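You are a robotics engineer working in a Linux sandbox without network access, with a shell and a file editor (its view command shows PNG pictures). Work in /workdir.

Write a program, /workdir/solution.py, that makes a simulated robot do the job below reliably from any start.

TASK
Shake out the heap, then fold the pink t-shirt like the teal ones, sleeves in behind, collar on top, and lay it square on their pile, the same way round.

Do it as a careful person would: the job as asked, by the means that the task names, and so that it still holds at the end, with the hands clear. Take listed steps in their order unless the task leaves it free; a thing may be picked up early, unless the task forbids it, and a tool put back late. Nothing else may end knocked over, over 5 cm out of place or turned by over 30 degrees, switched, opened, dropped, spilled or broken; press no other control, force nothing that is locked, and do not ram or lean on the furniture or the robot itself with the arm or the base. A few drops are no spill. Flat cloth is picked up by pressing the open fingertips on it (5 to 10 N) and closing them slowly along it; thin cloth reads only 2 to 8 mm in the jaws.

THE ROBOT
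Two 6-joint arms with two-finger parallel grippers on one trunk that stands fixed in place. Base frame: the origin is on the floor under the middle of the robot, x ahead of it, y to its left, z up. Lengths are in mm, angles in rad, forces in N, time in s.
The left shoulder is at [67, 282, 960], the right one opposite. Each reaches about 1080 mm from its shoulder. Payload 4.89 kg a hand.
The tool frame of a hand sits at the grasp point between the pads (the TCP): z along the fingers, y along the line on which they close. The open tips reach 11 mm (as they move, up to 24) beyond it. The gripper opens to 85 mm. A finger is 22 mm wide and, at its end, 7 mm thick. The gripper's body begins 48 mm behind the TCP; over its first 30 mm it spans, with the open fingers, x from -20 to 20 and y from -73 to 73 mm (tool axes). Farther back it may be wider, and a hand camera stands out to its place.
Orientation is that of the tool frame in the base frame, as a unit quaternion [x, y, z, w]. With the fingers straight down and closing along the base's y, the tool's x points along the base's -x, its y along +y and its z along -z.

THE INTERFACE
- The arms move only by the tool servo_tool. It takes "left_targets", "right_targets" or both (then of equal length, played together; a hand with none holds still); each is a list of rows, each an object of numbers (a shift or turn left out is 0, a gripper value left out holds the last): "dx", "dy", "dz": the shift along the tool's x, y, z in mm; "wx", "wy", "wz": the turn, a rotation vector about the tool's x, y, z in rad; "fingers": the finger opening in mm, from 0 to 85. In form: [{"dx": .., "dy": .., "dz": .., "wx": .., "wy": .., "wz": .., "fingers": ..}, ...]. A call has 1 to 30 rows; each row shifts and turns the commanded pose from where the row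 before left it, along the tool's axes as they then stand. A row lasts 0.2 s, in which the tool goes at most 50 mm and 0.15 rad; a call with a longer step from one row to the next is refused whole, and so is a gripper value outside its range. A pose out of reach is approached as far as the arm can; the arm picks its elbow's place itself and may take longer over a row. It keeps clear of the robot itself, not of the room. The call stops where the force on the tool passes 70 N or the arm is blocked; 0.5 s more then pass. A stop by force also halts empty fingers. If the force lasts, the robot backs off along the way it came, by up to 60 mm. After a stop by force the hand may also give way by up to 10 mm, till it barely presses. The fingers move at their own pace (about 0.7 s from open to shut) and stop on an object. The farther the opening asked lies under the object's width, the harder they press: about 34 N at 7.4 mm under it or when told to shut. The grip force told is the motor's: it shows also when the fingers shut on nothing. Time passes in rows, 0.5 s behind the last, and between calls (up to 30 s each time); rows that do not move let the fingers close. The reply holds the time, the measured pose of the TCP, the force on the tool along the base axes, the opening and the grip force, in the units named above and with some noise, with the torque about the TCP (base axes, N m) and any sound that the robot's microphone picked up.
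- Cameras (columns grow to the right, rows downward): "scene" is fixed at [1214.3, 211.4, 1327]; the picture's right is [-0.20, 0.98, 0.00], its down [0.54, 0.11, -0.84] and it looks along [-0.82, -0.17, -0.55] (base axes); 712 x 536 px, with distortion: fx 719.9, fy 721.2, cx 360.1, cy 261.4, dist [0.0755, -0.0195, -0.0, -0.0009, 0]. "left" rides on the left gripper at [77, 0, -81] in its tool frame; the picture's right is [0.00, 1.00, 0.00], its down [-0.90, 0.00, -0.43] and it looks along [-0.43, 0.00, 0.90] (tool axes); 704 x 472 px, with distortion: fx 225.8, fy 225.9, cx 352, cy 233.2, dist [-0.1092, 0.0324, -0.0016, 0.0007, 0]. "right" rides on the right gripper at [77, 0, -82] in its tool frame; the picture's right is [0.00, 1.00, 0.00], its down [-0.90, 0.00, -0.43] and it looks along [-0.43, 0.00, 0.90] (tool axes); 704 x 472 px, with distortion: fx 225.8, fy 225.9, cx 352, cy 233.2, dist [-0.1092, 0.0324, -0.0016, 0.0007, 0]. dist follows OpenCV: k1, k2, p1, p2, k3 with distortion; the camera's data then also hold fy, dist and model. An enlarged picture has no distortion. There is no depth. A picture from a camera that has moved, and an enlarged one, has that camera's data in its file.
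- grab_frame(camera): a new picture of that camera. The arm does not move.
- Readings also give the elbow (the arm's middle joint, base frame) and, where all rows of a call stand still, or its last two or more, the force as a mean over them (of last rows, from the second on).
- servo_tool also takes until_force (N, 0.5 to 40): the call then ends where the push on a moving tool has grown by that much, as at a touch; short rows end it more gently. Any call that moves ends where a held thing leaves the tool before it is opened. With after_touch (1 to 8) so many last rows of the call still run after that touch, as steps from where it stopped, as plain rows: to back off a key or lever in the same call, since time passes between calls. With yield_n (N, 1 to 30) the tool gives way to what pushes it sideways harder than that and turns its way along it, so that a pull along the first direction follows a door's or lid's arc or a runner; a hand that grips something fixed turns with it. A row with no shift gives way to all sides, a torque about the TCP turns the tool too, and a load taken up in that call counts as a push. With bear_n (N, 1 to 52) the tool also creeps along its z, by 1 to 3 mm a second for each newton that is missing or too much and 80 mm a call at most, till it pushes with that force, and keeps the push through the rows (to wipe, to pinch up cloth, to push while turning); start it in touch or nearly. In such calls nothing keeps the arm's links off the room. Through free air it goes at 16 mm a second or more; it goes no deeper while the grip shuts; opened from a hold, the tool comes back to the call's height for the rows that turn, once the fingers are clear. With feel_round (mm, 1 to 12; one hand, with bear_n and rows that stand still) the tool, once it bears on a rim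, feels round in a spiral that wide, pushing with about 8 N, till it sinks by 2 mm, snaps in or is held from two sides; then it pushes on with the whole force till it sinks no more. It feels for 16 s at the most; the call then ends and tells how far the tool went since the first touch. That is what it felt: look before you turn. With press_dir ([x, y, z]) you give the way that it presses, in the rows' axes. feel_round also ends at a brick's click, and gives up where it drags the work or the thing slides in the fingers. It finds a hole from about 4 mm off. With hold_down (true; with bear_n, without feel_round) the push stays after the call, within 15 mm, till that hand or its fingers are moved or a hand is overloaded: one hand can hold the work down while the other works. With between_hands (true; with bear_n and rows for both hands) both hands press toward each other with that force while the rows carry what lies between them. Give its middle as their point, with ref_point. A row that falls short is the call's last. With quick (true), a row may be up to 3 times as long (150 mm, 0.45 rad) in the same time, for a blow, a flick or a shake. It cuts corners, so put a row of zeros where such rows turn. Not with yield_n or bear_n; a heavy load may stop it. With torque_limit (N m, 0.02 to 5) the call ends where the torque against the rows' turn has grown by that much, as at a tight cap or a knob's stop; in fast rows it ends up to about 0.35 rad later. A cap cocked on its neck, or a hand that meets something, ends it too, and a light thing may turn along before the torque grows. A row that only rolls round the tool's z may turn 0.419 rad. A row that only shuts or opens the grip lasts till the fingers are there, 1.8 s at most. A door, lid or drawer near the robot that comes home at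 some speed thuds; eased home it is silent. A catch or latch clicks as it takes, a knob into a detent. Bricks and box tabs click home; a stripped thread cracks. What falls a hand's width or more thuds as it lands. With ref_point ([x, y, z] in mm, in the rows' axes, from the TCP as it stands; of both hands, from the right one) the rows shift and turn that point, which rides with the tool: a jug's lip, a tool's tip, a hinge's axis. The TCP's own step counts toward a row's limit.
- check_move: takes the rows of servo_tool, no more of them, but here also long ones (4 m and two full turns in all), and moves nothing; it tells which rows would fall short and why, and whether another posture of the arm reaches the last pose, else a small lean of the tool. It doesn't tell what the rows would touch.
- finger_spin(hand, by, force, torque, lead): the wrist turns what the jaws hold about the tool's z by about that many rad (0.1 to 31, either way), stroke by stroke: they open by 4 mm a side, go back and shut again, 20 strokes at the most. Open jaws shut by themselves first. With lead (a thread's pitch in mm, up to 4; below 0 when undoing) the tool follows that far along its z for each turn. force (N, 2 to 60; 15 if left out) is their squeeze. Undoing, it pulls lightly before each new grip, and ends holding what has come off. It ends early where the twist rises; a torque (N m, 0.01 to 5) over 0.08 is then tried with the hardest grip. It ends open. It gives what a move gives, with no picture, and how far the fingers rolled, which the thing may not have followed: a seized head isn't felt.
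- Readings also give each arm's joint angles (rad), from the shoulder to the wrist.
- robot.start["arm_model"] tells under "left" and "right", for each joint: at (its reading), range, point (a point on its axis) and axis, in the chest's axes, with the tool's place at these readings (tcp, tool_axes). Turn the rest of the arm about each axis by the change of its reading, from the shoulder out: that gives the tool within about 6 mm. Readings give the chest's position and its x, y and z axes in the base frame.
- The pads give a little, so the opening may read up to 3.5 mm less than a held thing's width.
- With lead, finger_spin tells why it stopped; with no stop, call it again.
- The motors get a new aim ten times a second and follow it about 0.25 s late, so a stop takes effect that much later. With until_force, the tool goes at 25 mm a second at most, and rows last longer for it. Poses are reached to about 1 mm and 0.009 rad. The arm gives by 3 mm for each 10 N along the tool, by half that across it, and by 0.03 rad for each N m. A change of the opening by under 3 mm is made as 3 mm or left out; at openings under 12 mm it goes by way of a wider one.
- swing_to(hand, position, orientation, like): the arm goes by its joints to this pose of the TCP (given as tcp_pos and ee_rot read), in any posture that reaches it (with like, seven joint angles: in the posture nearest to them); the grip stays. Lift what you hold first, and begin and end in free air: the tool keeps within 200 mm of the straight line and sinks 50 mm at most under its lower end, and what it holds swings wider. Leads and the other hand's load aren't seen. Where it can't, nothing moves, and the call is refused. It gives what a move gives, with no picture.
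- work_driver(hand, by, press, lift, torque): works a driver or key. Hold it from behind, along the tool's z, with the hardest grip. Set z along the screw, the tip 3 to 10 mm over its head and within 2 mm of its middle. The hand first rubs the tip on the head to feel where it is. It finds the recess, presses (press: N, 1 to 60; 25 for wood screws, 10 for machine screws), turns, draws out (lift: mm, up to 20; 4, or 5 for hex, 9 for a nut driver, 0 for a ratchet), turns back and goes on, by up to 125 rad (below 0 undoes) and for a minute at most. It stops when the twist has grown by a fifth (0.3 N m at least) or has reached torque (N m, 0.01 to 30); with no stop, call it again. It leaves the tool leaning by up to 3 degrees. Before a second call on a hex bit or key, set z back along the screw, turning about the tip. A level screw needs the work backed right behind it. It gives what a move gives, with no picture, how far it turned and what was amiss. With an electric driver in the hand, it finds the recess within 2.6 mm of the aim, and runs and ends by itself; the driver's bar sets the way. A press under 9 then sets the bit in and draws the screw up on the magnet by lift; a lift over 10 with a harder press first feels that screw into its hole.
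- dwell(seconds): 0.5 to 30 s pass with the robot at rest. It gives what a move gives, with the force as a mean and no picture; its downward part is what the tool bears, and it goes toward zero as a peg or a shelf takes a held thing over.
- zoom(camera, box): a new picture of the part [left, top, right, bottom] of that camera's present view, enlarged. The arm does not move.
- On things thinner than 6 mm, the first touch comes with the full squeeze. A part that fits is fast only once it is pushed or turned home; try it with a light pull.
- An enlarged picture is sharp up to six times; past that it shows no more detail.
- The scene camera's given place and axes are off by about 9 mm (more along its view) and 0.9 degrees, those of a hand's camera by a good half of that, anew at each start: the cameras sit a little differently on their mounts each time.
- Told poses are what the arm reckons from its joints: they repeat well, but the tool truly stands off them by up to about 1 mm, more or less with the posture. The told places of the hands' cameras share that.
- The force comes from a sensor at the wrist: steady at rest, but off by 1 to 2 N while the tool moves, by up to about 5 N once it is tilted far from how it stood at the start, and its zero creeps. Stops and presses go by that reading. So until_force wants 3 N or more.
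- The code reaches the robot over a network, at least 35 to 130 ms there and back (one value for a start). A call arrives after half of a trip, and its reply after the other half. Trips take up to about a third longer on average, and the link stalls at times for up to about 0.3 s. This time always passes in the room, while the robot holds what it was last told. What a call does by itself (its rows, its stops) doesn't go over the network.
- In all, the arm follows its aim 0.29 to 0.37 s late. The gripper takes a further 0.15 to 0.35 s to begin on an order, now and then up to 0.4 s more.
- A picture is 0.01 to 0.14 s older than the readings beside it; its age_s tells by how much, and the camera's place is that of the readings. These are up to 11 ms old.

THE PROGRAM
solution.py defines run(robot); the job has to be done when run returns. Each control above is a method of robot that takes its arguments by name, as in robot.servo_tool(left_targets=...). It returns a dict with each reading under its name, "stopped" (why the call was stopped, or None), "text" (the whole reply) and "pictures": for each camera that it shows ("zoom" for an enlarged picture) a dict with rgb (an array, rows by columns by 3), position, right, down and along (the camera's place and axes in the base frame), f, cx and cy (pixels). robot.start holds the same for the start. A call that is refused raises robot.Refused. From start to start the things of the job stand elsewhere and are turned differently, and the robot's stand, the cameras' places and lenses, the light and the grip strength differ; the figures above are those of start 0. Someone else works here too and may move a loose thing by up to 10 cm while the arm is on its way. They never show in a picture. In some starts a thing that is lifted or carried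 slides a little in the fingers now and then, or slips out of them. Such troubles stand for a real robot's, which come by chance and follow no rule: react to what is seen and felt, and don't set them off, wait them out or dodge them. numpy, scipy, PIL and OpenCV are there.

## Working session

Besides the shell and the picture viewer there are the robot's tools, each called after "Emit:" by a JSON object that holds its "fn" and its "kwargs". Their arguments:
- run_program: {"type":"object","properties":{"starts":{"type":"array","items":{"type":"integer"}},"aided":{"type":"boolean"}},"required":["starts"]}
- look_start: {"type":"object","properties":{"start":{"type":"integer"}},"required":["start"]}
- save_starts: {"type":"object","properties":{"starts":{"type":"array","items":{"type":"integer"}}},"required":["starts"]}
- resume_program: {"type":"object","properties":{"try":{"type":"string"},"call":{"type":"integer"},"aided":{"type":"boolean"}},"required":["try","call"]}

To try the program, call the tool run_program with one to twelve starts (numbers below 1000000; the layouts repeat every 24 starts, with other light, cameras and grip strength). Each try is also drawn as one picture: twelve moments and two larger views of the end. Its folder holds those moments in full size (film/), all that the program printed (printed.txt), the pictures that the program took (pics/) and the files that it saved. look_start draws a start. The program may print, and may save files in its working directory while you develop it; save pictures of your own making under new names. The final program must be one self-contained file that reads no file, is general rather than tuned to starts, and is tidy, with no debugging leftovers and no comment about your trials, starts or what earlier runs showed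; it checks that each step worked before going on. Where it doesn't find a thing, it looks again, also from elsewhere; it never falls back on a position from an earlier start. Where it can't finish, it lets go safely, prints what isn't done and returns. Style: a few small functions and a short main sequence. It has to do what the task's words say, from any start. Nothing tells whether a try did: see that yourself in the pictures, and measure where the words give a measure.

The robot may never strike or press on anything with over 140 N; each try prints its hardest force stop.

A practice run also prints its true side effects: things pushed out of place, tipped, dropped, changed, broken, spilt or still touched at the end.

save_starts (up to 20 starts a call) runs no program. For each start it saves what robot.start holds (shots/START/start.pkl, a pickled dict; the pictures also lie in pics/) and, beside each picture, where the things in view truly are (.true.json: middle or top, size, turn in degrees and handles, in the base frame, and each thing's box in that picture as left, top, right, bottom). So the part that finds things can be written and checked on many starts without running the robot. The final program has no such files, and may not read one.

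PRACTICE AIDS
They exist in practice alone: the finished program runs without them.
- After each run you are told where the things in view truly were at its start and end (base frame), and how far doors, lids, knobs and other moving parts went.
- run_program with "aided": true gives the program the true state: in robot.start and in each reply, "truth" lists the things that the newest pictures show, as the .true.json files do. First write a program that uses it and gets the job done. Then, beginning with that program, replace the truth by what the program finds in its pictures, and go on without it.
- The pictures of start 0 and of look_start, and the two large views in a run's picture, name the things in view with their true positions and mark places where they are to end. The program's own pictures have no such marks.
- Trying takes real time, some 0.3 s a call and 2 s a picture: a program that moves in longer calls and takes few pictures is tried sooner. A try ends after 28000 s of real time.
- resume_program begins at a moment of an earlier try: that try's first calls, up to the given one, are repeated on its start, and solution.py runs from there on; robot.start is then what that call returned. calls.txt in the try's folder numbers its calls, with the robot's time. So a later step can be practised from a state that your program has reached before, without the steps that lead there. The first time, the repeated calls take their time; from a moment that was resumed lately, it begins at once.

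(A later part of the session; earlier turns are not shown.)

```bash
cd /workdir; cat src/a_core.py; cat dev/build.sh; cat dev/ed.py
```

```text
"""Shakes out the pink T-shirt, folds it like the teal ones and lays it on their pile.

Lengths are in mm and angles in rad, in the robot's base frame.
"""
import contextlib
import heapq
import itertools

import cv2
import numpy as np
from scipy import ndimage
from scipy.spatial.transform import Rotation

HANDS = ("left", "right")
OTHER = {"left": "right", "right": "left"}
SIDES = (1, -1)                             # left and right
UP = np.array([0.0, 0.0, 1.0])

UPPER_ARM, FOREARM, WRIST_SIDE, WRIST_AHEAD, TOOL = 425.0, 392.0, 134.0, 100.0, 242.0
TIP = 24.5                                  # shut fingertips beyond the TCP
CAMERA = np.array([77.0, 0.0, -81.0])       # in the tool frame
VIEW = [150, 0, 550, 290]                   # the part of a hand's picture that the fingers leave free

HOVER = 130.0                               # empty hands travel this high over the table
HOLDING = 0.35                              # least opening with cloth in the jaws
LENGTH, BODY, SLEEVE = 395.0, 150.0, 235.0  # room that the open shirt needs: length and half widths
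BOARD = 44.0                                # room left round the pile for its board


class Trouble(Exception):
    """A step did not work."""


class OutOfReach(Trouble):
    """The cloth cannot be taken where it lies."""


# ---------------------------------------------------------------- geometry

def norm(v):
    return np.linalg.norm(v, axis=-1)


def unit(v):
    return np.asarray(v, float) / np.maximum(norm(v), 1e-9)[..., None]


def heading(angle):
    return np.stack([np.cos(angle), np.sin(angle)], -1)


def bearing(v):
    return np.arctan2(v[..., 1], v[..., 0])


def across(v):
    """The level direction a quarter turn to the left of v."""
    return np.stack([-v[..., 1], v[..., 0]], -1)


def wrap(angle):
    return (angle + np.pi) % (2 * np.pi) - np.pi


def midway(values):
    return (values.min(0) + values.max(0)) / 2


class Frame:
    """Level coordinates: along a bearing from an origin, and aside to its left."""

    def __init__(self, origin, angle):
        self.origin, self.angle = np.asarray(origin, float), float(angle)
        self.axes = np.array([heading(angle), across(heading(angle))])

    def at(self, along, aside=0.0):
        return self.origin + np.stack(np.broadcast_arrays(along, aside), -1) @ self.axes

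    def of(self, points):
        return (points - self.origin) @ self.axes.T


# ---------------------------------------------------------------- arms

def tool_axes(pose):
    """A pose is the place of the shut fingertips, a yaw, and a level vector by which the fingers lean."""
    pose = np.asarray(pose, float)
    flat = pose.reshape(-1, 6)
    lean = Rotation.from_rotvec(np.c_[flat[:, 5], -flat[:, 4], np.zeros(len(flat))])
    turn = lean * Rotation.from_rotvec(np.outer(flat[:, 3], UP))
    return (turn.as_matrix() * [-1, 1, -1]).reshape(*pose.shape[:-1], 3, 3)


def moved(pose, level=(0, 0), up=0.0, lean=(0, 0)):
    return pose + np.r_[level, up, 0, lean]


class Arm:
    """Where an arm's links are at a pose, with the elbow up."""

    def __init__(self, start, hand):
        self.base = np.add(start["chest position"], start["arm_model"][hand]["point"][0])
        self.inward = -np.sign(self.base[1])

    def distance(self, point):
        return norm(point[..., :2] - self.base[:2])

    def azimuth(self, point):
        side = np.arcsin(WRIST_SIDE / np.maximum(self.distance(point), WRIST_SIDE))
        return bearing(point[..., :2] - self.base[:2]) - self.inward * side

    def upright(self, place, height):
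        return np.r_[place, height, self.azimuth(place), 0, 0]

    def swing(self, a, b, count):
        """Poses from a to b, round the arm's base."""
        poses = np.linspace(a, b, count)
        offsets = np.array([a[:2], b[:2]]) - self.base[:2]
        radii, angles = np.linspace(*norm(offsets), count), np.linspace(*bearing(offsets), count)
        poses[:, :2] = self.base[:2] + radii[:, None] * heading(angles)
        return poses

    def links(self, pose):
        """Returns the room to the nearest limit of the joints (mm) and spheres (x, y, z, r) round the links."""
        axes = tool_axes(pose)
        fingers = axes[..., 2]
        tcp = pose[..., :3] - TIP * fingers
        wrist = tcp - TOOL * fingers
        azimuth = self.azimuth(wrist)
        out = np.stack([np.cos(azimuth), np.sin(azimuth), 0 * azimuth], -1)
        pitch = np.cross(UP, out)
        side, ahead = self.inward * pitch, unit(np.cross(fingers, pitch))
        knuckle = wrist - WRIST_AHEAD * ahead
        span = knuckle - WRIST_SIDE * side - self.base
        cosine = (UPPER_ARM ** 2 + norm(span) ** 2 - FOREARM ** 2) / (2 * UPPER_ARM * norm(span))
        rise = np.arctan2(span[..., 2], (span * out).sum(-1)) + np.arccos(np.clip(cosine, -1, 1))
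        elbow = self.base + UPPER_ARM * (np.cos(rise)[..., None] * out + np.sin(rise)[..., None] * UP)
        roll = np.arctan2((axes[..., 1] * ahead).sum(-1), -(axes[..., 0] * ahead).sum(-1))
        room = np.min([UPPER_ARM + FOREARM - 12 - norm(span), (span * out).sum(-1) - 170,
                       200 * (2.95 - np.abs(roll)), 200 * (3.3 - np.abs(pose[..., 3] - azimuth))], axis=0)
        jaws, body = axes[..., 1], tcp - 65 * fingers
        parts = [(self.base + WRIST_SIDE * side, elbow + WRIST_SIDE * side, 5, 65),
                 (elbow, self.base + span, 6, 52),
                 (knuckle - 70 * side, knuckle - 15 * ahead, 2, 50),
                 (wrist + 10 * ahead, tcp - 110 * fingers, 4, 48),
                 (wrist - 25 * fingers, tcp + axes @ CAMERA, 2, np.array([48, 30])),
                 (body - 42 * jaws, body + 42 * jaws, 2, 28)]
        spheres = [np.concatenate([a + t * (b - a), np.full(a.shape[:-1] + (1,), r)], -1)
                   for a, b, n, radii in parts for t, r in zip(np.linspace(0, 1, n), np.broadcast_to(radii, n))]
        return room, np.stack(spheres, -2)


def gap(a, b):
    """Least distance between two sets of spheres."""
    p, q = a[..., :3], b[..., :3]
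    squares = (p * p).sum(-1)[..., :, None] + (q * q).sum(-1)[..., None, :] - 2 * p @ q.swapaxes(-1, -2)
    return (np.sqrt(np.abs(squares)) - a[..., :, None, 3] - b[..., None, :, 3]).min((-1, -2))


class Rig:
    """Moves the hands through poses in the base frame and keeps the newest readings."""

    def __init__(self, robot):
        self.robot, self.reading = robot, robot.start
        self.arm = {hand: Arm(robot.start, hand) for hand in HANDS}
        self.pose = {hand: self.measured(hand) for hand in HANDS}

    def measured(self, hand):
        axes = Rotation.from_quat(self.reading[hand + "_ee_rot"]).as_matrix()
        tcp, fingers = np.array(self.reading[hand + "_tcp_pos"]), axes[:, 2]
        pose = np.r_[tcp + TIP * fingers, 0.0, unit(fingers[:2]) * np.arccos(np.clip(-fingers[2], -1, 1))]
        upright = tool_axes(pose).T @ axes
        azimuth = self.arm[hand].azimuth(tcp - TOOL * fingers)
        pose[3] = azimuth + wrap(-np.arctan2(upright[1, 0], upright[0, 0]) - azimuth)
        return pose

    def holds(self, hand):
        return self.reading[hand + "_gripper_width"] >= HOLDING

    def push(self, hand):
        return self.reading[hand + "_ft_force"][2]

    def paths(self, ways, step, turn=0.14):
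        """Equally many poses for each hand, from where it is through its waypoints, in short enough steps."""
        ways = {hand: np.vstack([self.pose[hand], way]) for hand, way in ways.items()}
        legs = np.array([np.diff(way, axis=0) for way in ways.values()])
        leans = np.array([np.maximum(norm(way[1:, 4:]), norm(way[:-1, 4:])) for way in ways.values()])
        shifts, turns = norm(legs[..., :3]) + TIP * norm(legs[..., 4:]), norm(legs[..., 3:]) * (1 + leans / 4)
        rows = np.maximum(shifts / step, turns / turn)
        counts = np.ceil(rows.max(0) + 1e-6).astype(int)
        return {hand: np.vstack([np.linspace(a, b, n + 1)[1:] for a, b, n in zip(way, way[1:], counts)])
                for hand, way in ways.items()}

    def play(self, paths, fingers=None, **options):
        """Plays equally long lists of poses, one row each. Tells whether the hands got to their ends."""
        rows = {}
        for hand, path in paths.items():
            poses = np.vstack([self.pose[hand], path])
            axes = tool_axes(poses)
            shift = np.einsum("nij,ni->nj", axes[:-1], np.diff(poses[:, :3] - TIP * axes[..., 2], axis=0))
            turn = Rotation.from_matrix(axes[:-1].transpose(0, 2, 1) @ axes[1:]).as_rotvec()
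            grip = {} if fingers is None else {"fingers": float(fingers)}
            rows[hand] = [dict(zip(("dx", "dy", "dz", "wx", "wy", "wz"), row), **grip)
                          for row in np.c_[shift, turn].tolist()]
        for first in range(0, len(path), 30):
            targets = {hand + "_targets": rows[hand][first:first + 30] for hand in rows}
            self.reading = self.robot.servo_tool(**targets, **options)
            aims = {hand: np.array(path[first:first + 30][-1]) for hand, path in paths.items()}
            now = {hand: self.measured(hand) for hand in paths}
            if self.reading["stopped"] or any(norm(now[hand][:3] - aims[hand][:3]) > 12 for hand in paths):
                self.pose.update(now)
                return False
            self.pose.update(aims)
        return True

    def go(self, ways, step=45.0, **options):
        return self.play(self.paths(ways, step), **options)

    def dash(self, ways, **options):
        return self.play(self.paths(ways, 140.0, 0.42), quick=True, **options)
cd /workdir/src; cat a_core.py b_plan.py c_see.py d_job.py e_steps.py > ../solution.py
[ "$1" = clean ] || cat z_dbg.py >> ../solution.py
def sub(f,a,b):
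    f='/workdir/src/'+f; s=open(f).read(); assert s.count(a)==1,(f,s.count(a),a); open(f,'w').write(s.replace(a,b))
def cut(f,a,b,new):
    f='/workdir/src/'+f; s=open(f).read(); i=s.index(a); j=s.index(b,i) if b else len(s); open(f,'w').write(s[:i]+new+s[j:])
```

```bash
cd /workdir; cat src/d_job.py
```

```text
# ---------------------------------------------------------------- the work place

class Job:
    """What is known of the table, the pile and the shirt, and the moves by which it is found out."""

    def __init__(self, robot):
        self.robot, self.rig = robot, Rig(robot)
        self.table = min(pose[2] for pose in self.rig.pose.values()) - 300      # until it is seen and felt
        self.rim = None                     # corners of the table top
        self.pile = self.pile_half = self.pile_top = None
        self.shirt = None                   # where it was last seen or put
        self.eye = self.scene = None        # the hand that looked last, and what the fixed camera showed then
        self.alarmed = False
        self.camera_shift = {}

    def on_table(self, points):
        """How far points lie inside the table's rim."""
        inward = across(unit(np.roll(self.rim, -1, 0) - self.rim))
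        return (points @ inward.T - (self.rim * inward).sum(-1)).min(-1)

    def off_board(self, points):
        return (np.abs(self.pile.of(points)) - self.pile_half).max(-1) - BOARD

    def clear(self, points):
        return np.minimum(self.on_table(points), self.off_board(points))

    def reach(self, points):
        """How far points lie from the nearer arm's base."""
        return np.min([arm.distance(points) for arm in self.rig.arm.values()], axis=0)

    def floor(self, points):
        return np.where(self.off_board(points) < 0, self.pile_top, self.table)

    def aside(self, hand, poses, place):
        """A pose for the other hand that keeps it away from this one's poses and from the work at a place."""
        busy = np.vstack(self.rig.arm[hand].links(np.array(poses))[1])
        work = np.array([[*place, self.table + 100, 290]])
        arm = self.rig.arm[OTHER[hand]]
        rests = [arm.base[:2] + 430 * heading(-arm.inward * outward) for outward in (-0.3, 0, 0.3, 0.6, 0.9)]
        options = np.array([self.rig.pose[OTHER[hand]]] + [arm.upright(rest, self.table + 320) for rest in rests])
        spheres = arm.links(options)[1]
        return options[np.argmax(4 * np.minimum(gap(spheres, busy), 50) + np.minimum(gap(spheres[:, 11:], work), 50))]

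    def travel(self, goals, fingers):
        for margin in (10, 40):
            steps = route(self.rig.arm, self.rig.pose, goals, margin)
            ways = {hand: [] for hand in HANDS}
            for a, b in zip(steps, steps[1:]):
                rows = max(max(norm(b[hand][:3] - a[hand][:3]) / 115, norm(b[hand][3:] - a[hand][3:]) / 0.4)
                           for hand in HANDS)
                for hand in HANDS:
                    ways[hand].extend(self.rig.arm[hand].swing(a[hand], b[hand], 2 + int(rows)))
            if self.rig.dash({hand: way[1:] for hand, way in ways.items()}, fingers=fingers):
                return
        raise Trouble("a hand did not get to its place")

    def send(self, hand, pose, place, fingers=70):
        self.travel({hand: pose, OTHER[hand]: self.aside(hand, [pose], place)}, fingers)

    def picture(self, hand, wide=False):
        if wide:
            picture = self.robot.grab_frame(camera=hand)["pictures"][hand]
        else:
            picture = self.robot.zoom(camera=hand, box=VIEW)["pictures"]["zoom"]
        shift = tool_axes(self.rig.pose[hand])[:, :2] @ self.camera_shift.get(hand, np.zeros(2))
        return {**picture, "position": picture["position"] - shift}

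    def search(self, pictures):
        """The rough level and places of the shirt and the pile; the hands look round until both are found."""
        for swing in (0.0, 0.6, -0.6):
            angles = {hand: swing + 0.2 * self.rig.arm[hand].inward for hand in HANDS}
            self.travel({hand: np.r_[self.rig.arm[hand].base[:2] + 450 * heading(angle), self.table + 480, angle, 0, 0]
                         for hand, angle in angles.items()}, 85)
            pictures = pictures + [self.picture(hand, wide=True) for hand in HANDS]
            if found := sighting(pictures):
                return found
        raise Trouble("the shirt and the pile were not both found")

    def calibrate(self, hand, place, colour):
        """Finds how a hand's camera sits: seen from one spot, a thing must not move as the hand turns."""
        arm, middles, turns = self.rig.arm[hand], [], []
        for _ in range(6):
            outward = place - arm.base[:2]
            spot = arm.base[:2] + unit(outward) * np.clip(norm(outward), 430, 660)
            yaw = bearing(outward) + (-1.3 if middles else 1.3)
            self.send(hand, np.r_[spot + CAMERA[0] * heading(yaw), self.table + 435, yaw, 0, 0], place)
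            view = TopView(self.picture(hand), place, self.table + 20)
            patch = Patch(view, colour, norm(view.places - place) < 280)
            if not patch.whole:
                place, middles, turns = patch.middle, [], []
                continue
            middles.append(patch.middle)
            turns.append(tool_axes(self.rig.pose[hand])[:2, :2])
            if len(middles) == 2:
                self.camera_shift[hand] = np.linalg.solve(turns[0] - turns[1], middles[0] - middles[1])
                return view, np.mean(middles, axis=0)
        raise Trouble(f"the {hand} camera gets no whole view")

    def feel(self, hand, place, start):
        """The height of what lies at a place, felt from a given height downward."""
        pose = self.rig.arm[hand].upright(place, self.table + HOVER + 20)
        self.send(hand, pose, place, fingers=0)
        self.rig.go({hand: [np.r_[pose[:2], start, pose[3:]]]})
        free = self.rig.push(hand)
        if self.rig.go({hand: [moved(self.rig.pose[hand], up=-200)]}, step=3, until_force=4):
            raise Trouble("nothing was felt under the hand")
        for _ in range(4):                  # a soft thing has given way
            if self.rig.push(hand) - free > 2.3:
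                self.rig.go({hand: [moved(self.rig.pose[hand], up=4)]})
        height = self.rig.pose[hand][2]
        self.rig.dash({hand: [pose]})
        return height

    def viewpoint(self, place):
        """The hand and the pose that give the steepest view of a place."""
        def options():
            for hand, tilt in itertools.product(self.camera_shift, (0, 0.12, 0.24, 0.36, 0.48, -0.12, -0.24)):
                arm = self.rig.arm[hand]
                yaw = bearing(place - arm.base[:2])
                pose = np.r_[0, 0, 0, yaw, tilt * heading(yaw)]
                camera = np.r_[place - 520 * np.sin(tilt + 0.14) * heading(yaw), self.table + 520 * np.cos(tilt)]
                pose[:3] = camera - tool_axes(pose) @ (CAMERA - TIP * UP)
                away = norm(pose[:2] - self.rig.pose[hand][:2])
                yield shortfall(arm.links(pose)[0]) + 3 * abs(tilt) + away / 1500, hand, pose
        return min(options(), key=lambda option: option[0])[1:]

    def look(self, place, colour, height):
        """The whole of the pink or teal thing that is expected at a place, its outline taken at a given height."""
        for _ in range(3):
            self.eye, pose = self.viewpoint(place)
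            self.send(self.eye, pose, place)
            view = TopView(self.picture(self.eye), place, height)
            if self.rim is not None:
                view.confine(self.on_table(view.places))
            try:
                patch = Patch(view, colour)
            except Trouble:
                place = self.search([])[1 + (colour == "teal")]
                continue
            if patch.whole and np.abs(patch.outline - place).max() < 350:
                return patch
            place = patch.middle
        raise Trouble(f"no whole view of the {colour} cloth")

    def look_at_shirt(self, thickness=2.0):
        patch = self.look(self.shirt, "pink", self.table + thickness)
        self.shirt, self.scene = midway(patch.outline), self.glance()
        return patch

    def glance(self):
        return TopView(self.robot.grab_frame(camera="scene")["pictures"]["scene"], midway(self.rim), self.table, 600, 3)

    def disturbed(self):
        """Tells whether the fixed camera shows the shirt elsewhere than at the last look, but never twice in a row."""
        before, now = self.scene, self.glance()
        changed = before.masks["wood"] & now.masks["pink"] | before.masks["pink"] & now.masks["wood"]
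        bright = np.minimum(before.hsv[..., 2], now.hsv[..., 2]) > 120          # the arms mirror both colours dimly
        area = now.shrunk(changed & bright & (self.on_table(now.places) > 0), 6).sum() * now.cell ** 2
        self.alarmed = area > 900 and not self.alarmed
        return self.alarmed

    def look_at_pile(self, place):
        self.pile, self.pile_half = self.look(place, "teal", self.pile_top - 14).folded_box()

    def table_in_view(self):
        """Points on the outline of the table top round the hand that looked last."""
        picture = self.picture(self.eye, wide=True)
        view = TopView(picture, picture["position"][:2], self.table, half=600, cell=3)
        near = norm(view.places - picture["position"][:2]) < 590
        return view.outline(view.blob(np.any(list(view.masks.values()), axis=0) & near, 15))

    def explore(self):
        level, self.shirt, pile = self.search(list(self.robot.start["pictures"].values()))
        self.table = level - 20
        hand = min(HANDS, key=lambda hand: self.rig.arm[hand].distance(pile))
        view, pile = self.calibrate(hand, pile, "teal")
        self.pile_top = self.feel(hand, pile, self.table + HOVER)
        bare = view.places[view.shrunk(view.masks["wood"], 35) & (norm(view.places - pile) > 220)]
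        spot = bare[np.argmin(np.abs(self.rig.arm[hand].distance(bare) - 580) + norm(bare - pile))]
        self.table = self.feel(hand, spot, self.pile_top)
        self.look_at_pile(pile)
        outline = self.table_in_view()
        if self.rig.arm[OTHER[hand]].distance(self.shirt) < 850:
            self.shirt = self.calibrate(OTHER[hand], self.shirt, "pink")[1]
        self.shirt = self.look(self.shirt, "pink", self.table).middle
        self.rim = cv2.convexHull(np.float32(np.vstack([outline, self.table_in_view()])))[:, 0].astype(float)

    def set_down(self, hand):
        """Lays cloth that hangs from one hand on the clear table, toward where both can reach it."""
        arm, spots = self.rig.arm[hand], self.pile.at(*np.mgrid[-800:801:20, -800:801:20].reshape(2, -1))
        own, other = arm.distance(spots), self.rig.arm[OTHER[hand]].distance(spots)
        self.shirt = spots[np.min([self.clear(spots), own - 350, 1030 - own, 1200 - other], axis=0).argmax()]
        pose = moved(arm.upright(self.shirt, self.table + 380), lean=(self.shirt - arm.base[:2]) / 1600)
        self.send(hand, pose, self.shirt, fingers=0)
        self.rig.go({hand: [moved(pose, up=-320)]})
        self.let_go()

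    def let_go(self):
        """Puts down what is held, opens the hands and lifts them clear."""
        poses = self.rig.pose
        lowered = {hand: [moved(pose, up=min(self.floor(pose[:2]) + 30 - pose[2], 0))] for hand, pose in poses.items()
                   if self.rim is not None and 0 < self.rig.reading[hand + "_gripper_width"] - HOLDING < 15}
        if lowered:
            self.rig.go(lowered)
        self.rig.go({hand: [poses[hand]] for hand in HANDS}, fingers=40)
        self.rig.go({hand: [moved(pose, up=max(self.table + HOVER + 50 - pose[2], 0))] for hand, pose in poses.items()})


# ---------------------------------------------------------------- pinching and carrying

class Track:
    """The way of a point of the cloth: its places, its heights over the table and the bearings from the edge inward.

    One finger stays on the point while the other sweeps in from beyond the edge, or, crosswise, the fingers close
    on it from both sides, along the edge.
    """

    def __init__(self, places, heights, bearings, crosswise=False):
        self.places, self.heights, self.crosswise = np.asarray(places), heights, crosswise
        self.bearings = np.unwrap(np.broadcast_to(bearings, len(places)))


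def arch(start, end, drop):
    """The track that lays a point of the cloth over onto another."""
    shares, rises = np.array([0, 0.15, 0.4, 0.6, 0.88, 1]), np.array([0, 0.23, 0.4, 0.4, 0.21, 0])
    heights = drop * shares + norm(end - start) * rises
    return Track(start + np.outer(shares, end - start), heights, bearing(end - start))


class Move:
    """Cloth pinched up by one hand or two and carried along their tracks."""

    def __init__(self, job, tracks, opening=44, thickness=0.0, twists=(0, 0.35, -0.35)):
        self.job, self.rig, self.tracks, self.opening, self.thickness = job, job.rig, tracks, opening, thickness
        self.cost, self.ways = np.inf, {}
        for hands in itertools.permutations(HANDS, len(tracks)):
            cost, ways = postures([list(self.offers(hand, track, twists)) for hand, track in zip(hands, tracks)])
            if cost < self.cost:
                self.cost, self.ways = cost, dict(zip(hands, ways))

    def offers(self, hand, track, twists):
        arm = self.rig.arm[hand]
        quarter, sweep = (0, 0) if track.crosswise else (np.pi / 2, self.opening / 2)
        for twist in twists:
            inward = track.bearings + twist * np.linspace(1, 0, len(track.places))
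            stops = np.c_[track.places, self.job.table + track.heights, inward + quarter]
            landing = stops[0] - np.r_[sweep * heading(inward[0]), 0, 0]
            stops = np.vstack([landing, landing, stops, stops[-1]])
            stops[[0, -1], 2] = self.job.table + HOVER
            roll = np.mean(stops[:, 3] - arm.azimuth(stops))
            for turn in np.pi * np.arange(-4, 5):
                if abs(roll + turn) < 2.95:
                    yield Way(arm, stops + [0, 0, 0, turn], self.job.floor, 6 * twist ** 2)

    def possible(self):
        """Tells whether the arms can go their ways and the open fingertips come down beside the board."""
        tips = np.array([way[1, :2] + side * self.opening / 2 * tool_axes(way[1])[:2, 1]
                         for way in self.ways.values() for side in SIDES])
        return self.cost < OUT_OF_REACH and self.job.off_board(tips).min() > -5 and self.job.on_table(tips).min() > -20

    def approach(self):
        if not self.possible():
            raise OutOfReach("the cloth cannot be taken where it lies")
        goals = {hand: way[0] for hand, way in self.ways.items()}
        if len(goals) == 1:
            (hand, way), = self.ways.items()
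            goals[OTHER[hand]] = self.job.aside(hand, way, self.job.shirt)
        self.job.travel(goals, self.opening)
        if self.job.disturbed():
            raise Trouble("the shirt was moved")

    def slide(self):
        """Follows the tracks without taking hold."""
        self.approach()
        self.rig.go({hand: [moved(way[1], up=25)] for hand, way in self.ways.items()})
        self.rig.go({hand: way[2:-1] for hand, way in self.ways.items()}, step=10)
        self.rig.dash({hand: way[-1:] for hand, way in self.ways.items()})

    def pinch(self):
        self.approach()
        empty = list(self.ways)
        for attempt in range(3):
            self.close(empty, attempt)
            empty = [hand for hand in self.ways if not self.rig.holds(hand)]
            if not empty:
                return
        self.release()
        raise Trouble("the fingers did not catch the cloth")

    def close(self, hands, attempt):
        """Presses the open fingertips on the cloth and shuts them along it, further in at each attempt."""
        rig, landing, shut = self.rig, {}, {}
        shorter = TIP + 32.4 - np.sqrt(57.15 ** 2 - (self.opening / 2 - 5.3) ** 2)      # open fingers stand back
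        for (hand, way), track in zip(self.ways.items(), self.tracks):
            inward = heading(track.bearings[0])
            further, tilt = 6 * attempt * inward, self.thickness / self.opening * inward
            up = self.thickness / 4 + 5.5 * norm(way[1, 4:]) - 1.3 - attempt
            shut[hand] = moved(way[2], further, up, tilt)
            landing[hand] = moved(way[1], further, up, tilt)
            landing[hand][:3] += shorter * tool_axes(landing[hand])[:, 2]
        if attempt:
            rig.go({hand: [moved(rig.pose[hand], up=12), moved(landing[hand], up=35)] for hand in hands},
                   fingers=self.opening)
        if not rig.go({hand: [moved(landing[hand], up=20)] * 2 for hand in hands}):
            raise Trouble("a hand did not get down to the cloth")
        free = {hand: rig.push(hand) for hand in hands}
        for hand in hands:
            rig.pose[hand][:3] = rig.measured(hand)[:3]
        rig.go({hand: [moved(landing[hand], up=6), landing[hand]] for hand in hands})
        pushes = {hand: rig.push(hand) - free[hand] for hand in hands}
        missing = {hand: np.clip(push, 8, 11) - push for hand, push in pushes.items()}
        if max(map(abs, missing.values())) > 3:
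            for hand in hands:
                landing[hand][2] -= 0.35 * missing[hand]
                shut[hand][2] -= 0.35 * missing[hand]
            rig.go({hand: [landing[hand]] for hand in hands})
        rig.go({hand: [(landing[hand] + shut[hand]) / 2, shut[hand], shut[hand]] for hand in hands}, fingers=0)
        rig.go({hand: [rig.pose[hand]] for hand in hands}, fingers=0)

    def check_hanging(self):
        """If one of two raised hands has lost the cloth, the other one sets it down."""
        holding = [hand for hand in self.ways if self.rig.holds(hand)]
        if len(self.ways) > len(holding) > 0 and self.rig.pose[holding[0]][2] > self.job.table + 200:
            self.job.set_down(holding[0])
            raise Trouble("a hand lost the cloth")

    def carry(self, first=1, last=None, step=38.0):
        """Follows some rows of the tracks, and cuts a corner where an arm stalls.

        If a hand loses the cloth low down and early on, it is taken back the way it came.
        """
        self.check_hanging()
        paths = self.rig.paths({hand: way[2:-1][first:last] for hand, way in self.ways.items()}, step)
        paths = {hand: np.vstack([self.rig.pose[hand], path]) for hand, path in paths.items()}
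        row = 0
        for skip in (1, 3, 5):
            arrived = self.rig.go({hand: path[min(row + skip, len(path) - 1):] for hand, path in paths.items()})
            self.check_hanging()
            distances = sum(norm(path[:-1, :3] - self.rig.pose[hand][:3]) for hand, path in paths.items())
            row = distances.argmin()
            nearly_down = last is None and (first > 1 or row > 0.75 * len(distances))
            if not (nearly_down or all(self.rig.holds(hand) for hand in paths)):
                break
            if arrived:
                return
        if first == 1:
            self.rig.go({hand: [*paths[hand][:row][::-1], moved(way[2], up=12)] for hand, way in self.ways.items()})
        self.job.let_go()
        raise Trouble("the cloth could not be carried all the way")

    def stretch(self, row, slack):
        """Pulls the hands apart toward a row of the tracks until the cloth is taut, and keeps nearly that span.

        It eases toward the tracks' end, or the cloth would snap toward the hand that opens later.
        """
        poses, ways = self.rig.pose, {hand: way[2 + row:] for hand, way in self.ways.items()}
        self.rig.go({hand: way[:1] for hand, way in ways.items()}, step=10, until_force=3)
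        apart = ways["left"][0, :2] - ways["right"][0, :2]
        middle = (ways["left"][:, :2] + ways["right"][:, :2]) / 2
        spans = norm(poses["left"][:2] - poses["right"][:2]) - np.r_[[slack] * (len(middle) - 2), 32, 32]
        half = np.outer(spans / 2, unit(apart))
        ways["left"][:, :2], ways["right"][:, :2] = middle + half, middle - half

    def shake(self, row):
        """Swings the hands to and fro between a row of the tracks and the next."""
        self.rig.dash({hand: way[2 + row + np.array([0, 1, 0, 1, 1])] for hand, way in self.ways.items()})

    def release(self):
        poses = {hand: self.rig.pose[hand] for hand in self.ways}
        self.rig.go({hand: [pose] for hand, pose in poses.items()}, fingers=26)
        self.rig.dash({hand: [moved(pose, up=35), moved(pose, up=max(self.job.table + HOVER - pose[2], 50))]
                       for hand, pose in poses.items()}, fingers=26)

    def do(self):
        self.pinch()
        self.carry()
        self.release()
```

```bash
cd /workdir; cat src/e_steps.py
```

```text
# ---------------------------------------------------------------- the moves of each step
# A shirt's frame has its origin in the middle of the hem and heads for the collar.

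HEM = np.array([140, -140])                 # its corners, to the left and right
TWISTS = (0, 0.3, -0.3, 0.55, -0.55)        # turns of the jaws that let two hands work close together


def between(start, place, turn, shares):
    """Frames on the way from a given one to a place, turning by so much in all."""
    return [Frame(start.origin + share * (place - start.origin), start.angle + share * turn) for share in shares]


def shaking(job, lane, tips, heap):
    """Lifts the heap by two tips, which end left and right of the lane, and lays it down toward the collar's end."""
    inward = unit(heap.middle - tips)
    held = tips + 31 * inward
    start = Frame(held.mean(0), bearing(across(held[1] - held[0])))
    frames = between(start, lane.at(-55), wrap(lane.angle - start.angle), (0.25, 0.5, 0.75, 1))
    halves = np.linspace(norm(held[0] - held[1]) / 2 + 15, 145, 5)[1:]
    along, aside = np.array([(-55, 222), (-10, 206), (-100, 206), (40, 206), (195, 195)]).T
    heights = np.array([0, 120, 190, 250, 300, 320, 320, 320, 310, 160, 25])
    tracks = []
    for side, point, way_in in zip(SIDES, held, inward):
        lifted = [frame.at(0, side * half) for frame, half in zip(frames, halves)]
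        places = np.vstack([point, point - 15 * way_in, *lifted, lane.at(along, side * aside)])
        bearings = np.array([frame.angle for frame in frames] + [lane.angle] * 5) - side * np.pi / 2
        tracks.append(Track(places, heights, np.r_[[bearing(way_in)] * 2, bearings], crosswise=True))
    return Move(job, tracks, 45, twists=(0, 0.5, -0.5))


def spreading(job, lane, corners, over=False):
    """Lifts the shirt by its hem until it hangs, and lays it down in a lane: on the same face, or turned over."""
    hem = Frame(corners.mean(0), bearing(across(corners[1] - corners[0])))

    def track(side, corner, turn):
        held = on_bare_table(job, corner + np.array([19, -13 * side]) @ hem.axes, hem.axes[0], 34)
        frames = between(hem, lane.at(400), turn, (0.3, 0.65))
        along, aside, heights = np.array([(400, 125, 440), (400, 155, 440), (465, 140, 415), (450, 140, 365),
                                          (236, 140, 188), (hem.of(held)[0] - 3, 128, 12)]).T
        places = np.vstack([held, *(frame.at(0, 125 * side) for frame in frames),
                            lane.at(along, aside * (-side if over else side))])
        return Track(places, np.r_[0, 170, 330, heights], hem.angle + turn * np.r_[0, 0.3, 0.65, [1] * 6])

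    turns = wrap(lane.angle + np.pi * over - hem.angle) + 2 * np.pi * np.arange(-1, 2)
    return min((Move(job, [track(side, corner, turn) for side, corner in zip(SIDES, corners)], 34)
                for turn in turns[np.abs(turns) < 1.5 * np.pi]), key=lambda move: move.cost)


def on_bare_table(job, held, inward, lead):
    """Held points, moved inward together until the table is bare for a finger so far outside of each."""
    options = [held + depth * inward for depth in range(0, 90, 3)]
    return max(options, key=lambda option: min(np.min(job.clear(option - lead * inward)), 5))


def turning_in(job, shirt, points, utmost=BODY + 25):
    """Folds points of the shirt's edge, given as along and aside, over the line of the pile's width.

    A fold made by one hand alone runs slantwise: it comes out wider, and the hem's corner swings back.
    """
    tracks, alone = [], len(points) == 1
    for along, aside in points:
        side, along = np.sign(aside), min(along, 0.7 * LENGTH) if alone else along
        if along < 60:
            along = max(along + np.arange(0, 50, 15), key=lambda at: min(job.clear(shirt.at(at, aside + 22 * side)), 5))
        half = job.pile_half[1] - np.interp(along, [50, 130, 250], [17, 22, 16] if alone else [11, 10, 8])
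        held = on_bare_table(job, shirt.at(along, side * min(abs(aside) - 22, utmost)), -side * shirt.axes[1], 44)
        end = min(2 * half - abs(shirt.of(held)[1]), half - 25)
        tracks.append(arch(held, shirt.at(along + 12 * (alone and along < 60), side * end), 12))
    return Move(job, tracks)


def drawing(job, patch, shift):
    """Draws the shirt a little way over the table by its leading edge, with both hands if they can."""
    frame = Frame(patch.middle, bearing(shift))
    along, aside = frame.of(patch.outline).T
    for shares in ([0.2, 0.8], [0.5]):
        places = aside.min() + np.array(shares) * np.ptp(aside)
        edge = frame.at([along[np.abs(aside - place) < 6].max() - 22 for place in places], places)
        move = Move(job, [Track(held + np.outer([0, 0.3, 1], shift), np.array([0, 14, 12]), frame.angle + np.pi)
                          for held in on_bare_table(job, edge, -frame.axes[0], 44)])
        if move.possible():
            break
    return move


def halving(job, shirt, shoulders, length):
    """Folds the collar's end over onto the hem by two points of the shoulders' edge."""
    along, aside = np.transpose(shoulders)
    held = np.array([on_bare_table(job, point, -shirt.axes[0], 40) for point in shirt.at(along - 29, aside)])
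    ends = shirt.at(length - shirt.of(held)[:, 0] - 8, aside - aside.mean() + 4 * np.array(SIDES))
    return Move(job, [arch(start, end, 24) for start, end in zip(held, ends)], 35, thickness=3.0, twists=TWISTS)


def tucking(job, patch, angle):
    """Pushes back a cuff that peeps out at a side of the folded shirt, if there is one."""
    packet, half = patch.box(angle)
    along, aside = packet.of(patch.outline).T
    places = np.arange(22 - half[0], half[0] - 15, 3)
    for side in SIDES:
        edge = np.array([(side * aside)[np.abs(along - place) < 2].max() for place in places])
        bumps = ndimage.white_tophat(edge, 27, mode="nearest")
        if bumps.max() > 7.5:
            tip = bumps.argmax()
            way = packet.at(places[tip], side * (edge[tip] - bumps[tip] + np.array([bumps[tip] + 22, -11, 12])))
            return Move(job, [Track(way, np.array([0, 0, 3]), packet.angle - side * np.pi / 2)], 0, twists=(0,))


def towing(job, packet, half_length, asides=(0,)):
    """Draws the folded shirt onto the pile by its fold, so that its tail trails in straight."""
    pile, trail, rise = job.pile, 70, job.pile_top - job.table
    start, end = packet.at(half_length - 24 - trail), pile.at(half_length - 225 - trail)
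    lead = norm(end - start) / 3
    knots = np.array([start, start + lead * packet.axes[0], end - lead * pile.axes[0], end])
    t = np.linspace(0, 1, 6)[:, None]
    middles = np.hstack([(1 - t) ** 3, 3 * t * (1 - t) ** 2, 3 * t * t * (1 - t), t ** 3]) @ knots
    headings = unit(np.hstack([(1 - t) ** 2, 2 * t * (1 - t), t * t]) @ np.diff(knots, axis=0))
    short, over, twists = (13, [14, 26, 42, 70, 70], (0,)) if len(asides) == 1 else (16, [14, 62, 100, 95, 70], TWISTS)
    ahead = np.array([short, short + 29, 85, 150, 225, 310])
    places = np.vstack([middles + trail * headings, pile.at(half_length - ahead[3::-1])])
    headings = np.vstack([headings, [pile.axes[0]] * 4])
    heights = np.r_[0, np.interp(norm(places[1:] - pile.at(half_length)), ahead, [*(rise + np.array(over)), 35])]
    tracks = [Track(places + aside * across(headings), heights, bearing(-headings)) for aside in asides]
    return Move(job, tracks, 54, thickness=4.0, twists=twists)


# ---------------------------------------------------------------- where to work

def lack(margin, scale):
    return np.square(np.minimum(margin, 0) / scale)


def strain(job, lanes, along, aside):
    """Rough cost of having the two hands on either side of lanes."""
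    radii = np.array([[job.rig.arm[hand].distance(lanes.at(along, side * aside)) for hand, side in zip(HANDS, sides)]
                      for sides in (SIDES, SIDES[::-1])])
    return (lack(850 - radii, 100) + lack(990 - radii, 15) + lack(radii - 400, 70)).sum(1).min(0)


def best_lane(job, angles, rough, exact):
    """The best lane: for each bearing the best place by a rough cost, and among these by the cost of the moves."""
    steps = np.arange(-800, 801, 10)
    origins = job.pile.at(*np.meshgrid(steps, steps))
    origins = origins[job.clear(origins) > -60]
    options = []
    for angle in angles:
        costs = rough(Frame(origins, angle))
        options.append((costs.min(), Frame(origins[costs.argmin()], angle)))
    best = np.inf, None
    for cost, lane in sorted(options, key=lambda option: option[0]):
        if cost + 1 < best[0]:
            best = min(best, (cost + 0.4 * exact(lane), lane), key=lambda option: option[0])
    return best[1]


def folding_lane(job):
    """Where to fold the shirt: on the bare table, in reach of both hands, and heading for the pile."""
    def rough(lanes):
        cost = 2 * strain(job, lanes, LENGTH - 20, 68) + strain(job, lanes, 22, 140)
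        for side in SIDES:
            sleeve = lanes.at(0.75 * LENGTH, side * SLEEVE)
            cost += lack(940 - job.reach(lanes.at(0.6 * LENGTH, side * BODY)), 15)
            cost += lack(job.clear(lanes.at(0, side * BODY)) + 5, 10)
            cost += lack(job.clear(lanes.at(45, side * BODY)) - 30, 15)
            cost += lack(job.clear(lanes.at(LENGTH - 50, side * BODY)) - 20, 15)
            cost += lack(job.clear(lanes.at(LENGTH, side * 75)) - 25, 12)
            cost += lack(job.on_table(sleeve) + 15, 12) + lack(job.off_board(sleeve) - 10, 15)
        tow = job.pile.at(-195) - lanes.at(100)
        bends = np.square(wrap(bearing(tow) - lanes.angle)) + np.square(wrap(bearing(tow) - job.pile.angle))
        return cost + 6 * bends + lack(norm(tow) - 150, 50) + norm(tow) / 1000

    def exact(lane):
        cost = spreading(job, lane, lane.at(75, HEM)).cost
        cost += 2 * halving(job, lane, [(LENGTH - 18, 66 * side) for side in SIDES], LENGTH).cost
        for side in SIDES:
            cost += min(turning_in(job, lane, [(35, side * BODY), (0.75 * LENGTH, side * (SLEEVE - 20))]).cost, 8)
        return cost + towing(job, Frame(lane.at(LENGTH / 4), lane.angle), LENGTH / 4).cost

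    return best_lane(job, job.pile.angle + np.radians(np.arange(-70, 71, 10)), rough, exact)


def lane_on_the_way(job, lane, move_to, length, over=False):
    """Where a move is to lay the shirt down at some length, so that it can be taken on by its hem to the lane."""
    def rough(lanes):
        cost = strain(job, lanes, -75, 215) + strain(job, lanes, length - 30, 215) + strain(job, lanes, 0, 140)
        for side in SIDES:
            sleeve = lanes.at(length - 20, side * SLEEVE)
            cost += lack(job.clear(lanes.at(-45, side * 140)) - 20, 12)
            cost += lack(job.clear(lanes.at(length, side * BODY)), 15)
            cost += lack(job.on_table(sleeve) + 20, 40) + lack(job.off_board(sleeve) - 10, 15)
        return cost + wrap(lanes.angle - lane.angle) ** 2 + norm(lanes.at(-75) - lane.origin) / 500

    def exact(first):
        return move_to(first).cost + spreading(job, lane, first.at(0, HEM), over).cost

    return best_lane(job, lane.angle + np.radians(np.arange(-90, 91, 15)), rough, exact)


# ---------------------------------------------------------------- the steps

def alignment(values):
    """How closely values cluster."""
    return np.exp(-np.square((values[:, None] - values) / 6)).sum()


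class Shape:
    """The measures of a shirt that lies lengthwise at about a given bearing."""

    def __init__(self, patch, angle):
        frames = [Frame((0, 0), angle + turn) for turn in np.radians(np.arange(-30, 30.1, 0.5))]
        frame = max(frames, key=lambda frame: alignment(frame.of(patch.outline[::3])[:, 1]))
        along, aside = frame.of(patch.outline).T
        flanks = np.percentile(aside[np.abs(along - along.min() - 85) < 60], [25, 75])
        hem = np.median(along[(np.abs(aside - flanks.mean()) < 70) & (along < midway(along))])
        self.patch, self.frame = patch, Frame(frame.at(hem, flanks.mean()), frame.angle)
        self.along, self.aside = self.frame.of(patch.outline).T
        self.length, self.width = self.along.max(), np.ptp(flanks)
        fullness = min(self.width / (2 * BODY), patch.area / (self.length * self.width))
        self.flat = self.length > 0.925 * LENGTH and fullness > 0.9
        self.corners = patch.outline[[np.argmax(side * self.aside - 1.5 * self.along) for side in SIDES]]

    def skew(self, lane):
        return abs(wrap(self.frame.angle - lane.angle))


def open_shape(patch):
    """The shape of a shirt whose hem lies open, which shows as a square end as wide as the body; otherwise None."""
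    points, depth, half = patch.points[::7], 140, BODY - 4

    def squareness(angle):
        along, aside = Frame((0, 0), angle).of(points).T
        end = aside[along < np.percentile(along, 0.7) + depth]
        shared = np.sum(np.abs(end - np.median(end)) < half)
        return shared / (len(end) - shared + 2 * half * depth * len(points) / patch.area)

    angle = max(np.radians(np.arange(0, 360, 5)), key=squareness)
    if squareness(angle) > (0.88 if patch.area > 1.7 * BODY * LENGTH else 0.94):
        return Shape(patch, angle)


def attempts(count, step, *arguments):
    """Runs a step, and again if it meets with trouble."""
    for _ in range(count - 1):
        with contextlib.suppress(Trouble):
            return step(*arguments)
    return step(*arguments)


def cuffs_of(heap):
    """Where the cuffs would be on the flat shirt whose outline follows the heap's best."""
    side = np.array([(0, BODY), (235, BODY), (225, SLEEVE - 35), (300, SLEEVE), (365, BODY), (LENGTH, 50)]) - [0, 4]
    outline, steps = np.float32(np.vstack([side, side[::-1] * [1, -1]])), np.arange(-600, 600, 5.0)
    depth = np.array([[cv2.pointPolygonTest(outline, (along, aside), True) for aside in steps] for along in steps])
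    match = np.exp(-np.abs(depth) / 18) + np.minimum(depth, 0) / 80
    middles = np.mgrid[80:320:10, -120:121:10].reshape(2, -1).T

    def options():
        for angle in np.radians(np.arange(0, 360, 5)):
            frame = Frame(heap.middle, angle)
            along, aside = np.searchsorted(steps[:-1], frame.of(heap.outline[::10]) + middles[:, None]).T
            scores = match[along, aside].mean(0)
            yield scores.max(), Frame(frame.at(*-middles[scores.argmax()]), angle)
    return max(options(), key=lambda option: option[0])[1].at(290, (SLEEVE + 40) * np.array(SIDES))


def tips_of(job, heap, turn):
    """Two points of a heap's edge, in reach and on the bare table, the left one first.

    They are the cuffs where enough lies open to tell these, and otherwise two far points. A shirt may hang by the
    same wrong pair again and again, so at every fourth turn one of these is changed for a third tip.
    """
    margins = np.minimum(job.clear(heap.outline), 960 - job.reach(heap.outline))
    edge = heap.outline[margins >= min(0, np.median(margins))]
    out = norm(edge - heap.middle)
    distances = norm(edge[:, None] - edge) + out[:, None] + out
    tips = edge[list(np.unravel_index(distances.argmax(), distances.shape))]
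    third = edge[np.abs((edge - tips[0]) @ across(tips[1] - tips[0])).argmax()]
    if turn % 4 == 3 and norm(tips - third).min() > 200:
        tips[turn // 4 % 2] = third
    elif heap.area > 0.9 * BODY * LENGTH:
        tips = edge[norm(edge[:, None] - cuffs_of(heap)).argmin(0)]
    return tips[np.argsort(-job.pile.of(tips)[:, 1])]


def shake_out(job, lane, tips, heap):
    """Hangs the shirt from two tips, shakes it and lays it down."""
    first = lane_on_the_way(job, lane, lambda first: shaking(job, first, tips, heap), 225)
    move = shaking(job, first, tips, heap)
    move.pinch()
    move.carry(1, 6, step=45)
    move.stretch(6, 8)
    move.shake(7)
    move.carry(9, step=45)
    move.release()
    job.shirt = first.at(95)


def spread(job, lane, shape):
    """Lays the shirt out by its hem: in the lane, or where it can be taken there by the next move."""
    over = shape.patch.shows_print
    if shape.length < 0.8 * LENGTH:         # the chest is doubled back: its print shows if the rest lies face down
        over = not over and shape.skew(lane) > 2
    move = spreading(job, lane, shape.corners, over)
    if not move.possible():
        lane = lane_on_the_way(job, lane, lambda first: spreading(job, first, shape.corners), 350, over)
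        move = spreading(job, lane, shape.corners)
    move.pinch()
    move.carry(1, 4, step=45)
    move.stretch(4, 4)
    move.carry(5, step=40)
    move.release()
    job.shirt = lane.at(LENGTH / 2)


def open_out(job, lane):
    """Shakes the shirt out and spreads it until it lies in the lane, flat and face down."""
    spreads = 0
    for turn in range(10):
        patch = job.look_at_shirt()
        shape, away = open_shape(patch), patch.middle - lane.at(LENGTH / 2)
        if shape and shape.flat and not patch.shows_print and norm(away) < 40 and shape.skew(lane) < 0.25:
            return shape
        with contextlib.suppress(Trouble):
            try:
                if not shape or spreads > (3 if shape.flat else 1):
                    shake_out(job, lane, tips_of(job, patch, turn), patch)
                    spreads = 0
                elif norm(away) > 40 and job.clear(shape.frame.origin) < 0:
                    drawing(job, patch, -1.3 * away).do()
                else:
                    spreads += 1
                    spread(job, lane, shape)
            except OutOfReach:
                drawing(job, patch, -80 * unit(away + 60 * unit(patch.middle))).do()
    raise Trouble("the shirt is not shaken out flat")


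def collar(shirt, patch):
    along = shirt.of(patch.outline)[:, 0]
    return midway(patch.outline[along > along.max() - 20])


def sticking_out(job, shirt, patch, side):
    """The hem's corner and the cuff on one side, as far as they are not folded in."""
    along, out = (shirt.of(patch.outline) * [1, side]).T
    parts = [(along > low) & (along < high) & (out > job.pile_half[1] + 25) for low, high in ((25, 50), (200, np.inf))]
    return [(midway(along[part & (out > out[part].max() - 12)]), side * out[part].max())
            for part in parts if part.any()]


def bulge(shirt, patch):
    """The point of a strip that lies farthest from its middle line."""
    along, aside = shirt.of(patch.outline).T
    widest = aside[np.abs(aside).argmax()]
    return max(np.median(along[np.abs(aside - widest) < 4]), 30), widest


def side_fold(job, shirt, patch, points):
    """The next move for the points of one side: all at once, or the first alone, or else the shirt drawn nearer."""
    for chosen, utmost in itertools.product((points, points[:1]), (BODY + 25, BODY, BODY - 15)):
        move = turning_in(job, shirt, chosen, utmost)
        if move.possible():
            return move
    return drawing(job, patch, -60 * np.sign(points[0][1]) * shirt.axes[1])


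def fold_sides(job, shape):
    """Turns both sides in, sleeves and all, until the shirt is a strip as wide as the pile."""
    shirt = shape.frame
    sides = sorted(SIDES, key=lambda side: sum(arm.distance(shirt.at(LENGTH / 2, side * BODY))
                                               for arm in job.rig.arm.values()))
    for _ in range(9):
        before = shape.patch
        first, second = (sticking_out(job, shirt, before, side) for side in sides)
        with contextlib.suppress(Trouble):
            side_fold(job, shirt, before, first or second or [bulge(shirt, before)]).do()
        shape = Shape(job.look_at_shirt(4.0), shirt.angle)
        shift = collar(shirt, shape.patch) - collar(shirt, before)
        if norm(shift) > 35:
            shirt = Frame(shirt.origin + shift, shirt.angle)
        if np.ptp(shape.aside) < 2 * job.pile_half[1] + 20:
            return shape
    if np.ptp(shape.aside) > 2 * job.pile_half[1] + 35:
        raise Trouble("the sleeves are not folded in")
    return shape


def fold_in_half(job, strip):
    """Folds the collar over onto the hem. Returns the folded shirt."""
    for _ in range(3):
        chest = strip.aside[(strip.along > strip.length - 90) & (strip.along < strip.length - 45)]
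        places = midway(chest) + np.array(SIDES) * (np.ptp(chest) / 2 - 22)
        shoulders = [(strip.along[np.abs(strip.aside - place) < 6].max(), place) for place in places]
        with contextlib.suppress(Trouble):
            halving(job, strip.frame, shoulders, strip.length).do()
            job.shirt = strip.frame.at(strip.length / 4)
        patch = job.look_at_shirt(8.0)
        if np.abs(patch.box(strip.frame.angle)[1] - job.pile_half).max() < 40:
            return patch
        strip = Shape(patch, strip.frame.angle)
        if strip.length < 0.85 * LENGTH:
            break
    raise Trouble("the shirt is not folded to the pile's size")


def tuck_in(job, patch, angle):
    for _ in range(3):
        move = tucking(job, patch, angle)
        if not (move and move.possible()):
            return
        with contextlib.suppress(Trouble):
            move.slide()
        patch = job.look_at_shirt(8.0)


def fold(job, lane):
    strip = fold_sides(job, open_out(job, lane))
    tuck_in(job, fold_in_half(job, strip), lane.angle)


def lay_on_pile(job, lane):
    """Returns by how many hands the shirt was held."""
    job.look_at_pile(job.pile.origin)
    packet, half = job.look_at_shirt(8.0).box(lane.angle)
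    move = towing(job, packet, half[0], (58, -58))
    if move.cost > 20:
        move = towing(job, packet, half[0])
    move.do()
    job.shirt = job.pile.origin
    return len(move.ways)


def smooth(job):
    """Spreads two fingers on the shirt to draw out the crease that a single hand leaves down its middle."""
    rig, hand = job.rig, min(HANDS, key=lambda hand: job.rig.arm[hand].distance(job.pile.origin))
    for along in (30, -20):
        above = rig.arm[hand].upright(job.pile.at(along), job.table + HOVER)
        above[3] += wrap(2 * (job.pile.angle - above[3])) / 2
        job.send(hand, above, job.shirt, fingers=30)
        rig.go({hand: [moved(above, up=job.pile_top - 8 - above[2])]}, step=10, until_force=4)
        rig.go({hand: [moved(rig.pose[hand], up=-2.5)]})
        rig.go({hand: [rig.pose[hand]]}, fingers=75)
        rig.go({hand: [above]})


def check_pile(job):
    shirt = job.look(job.pile.origin, "pink", job.pile_top + 10)
    local = job.pile.of(shirt.outline)
    if not shirt.shows_print or np.abs(np.abs([local.min(0), local.max(0)]) - job.pile_half).max() > 25:
        raise Trouble("the shirt does not lie square on the pile")


def run(robot):
    job = Job(robot)
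    try:
        job.explore()
        lane = folding_lane(job)
        attempts(2, fold, job, lane)
        if attempts(3, lay_on_pile, job, lane) == 1:
            smooth(job)
        check_pile(job)
    except (Trouble, robot.Refused) as trouble:
        job.let_go()
        print("Not done:", trouble)
```

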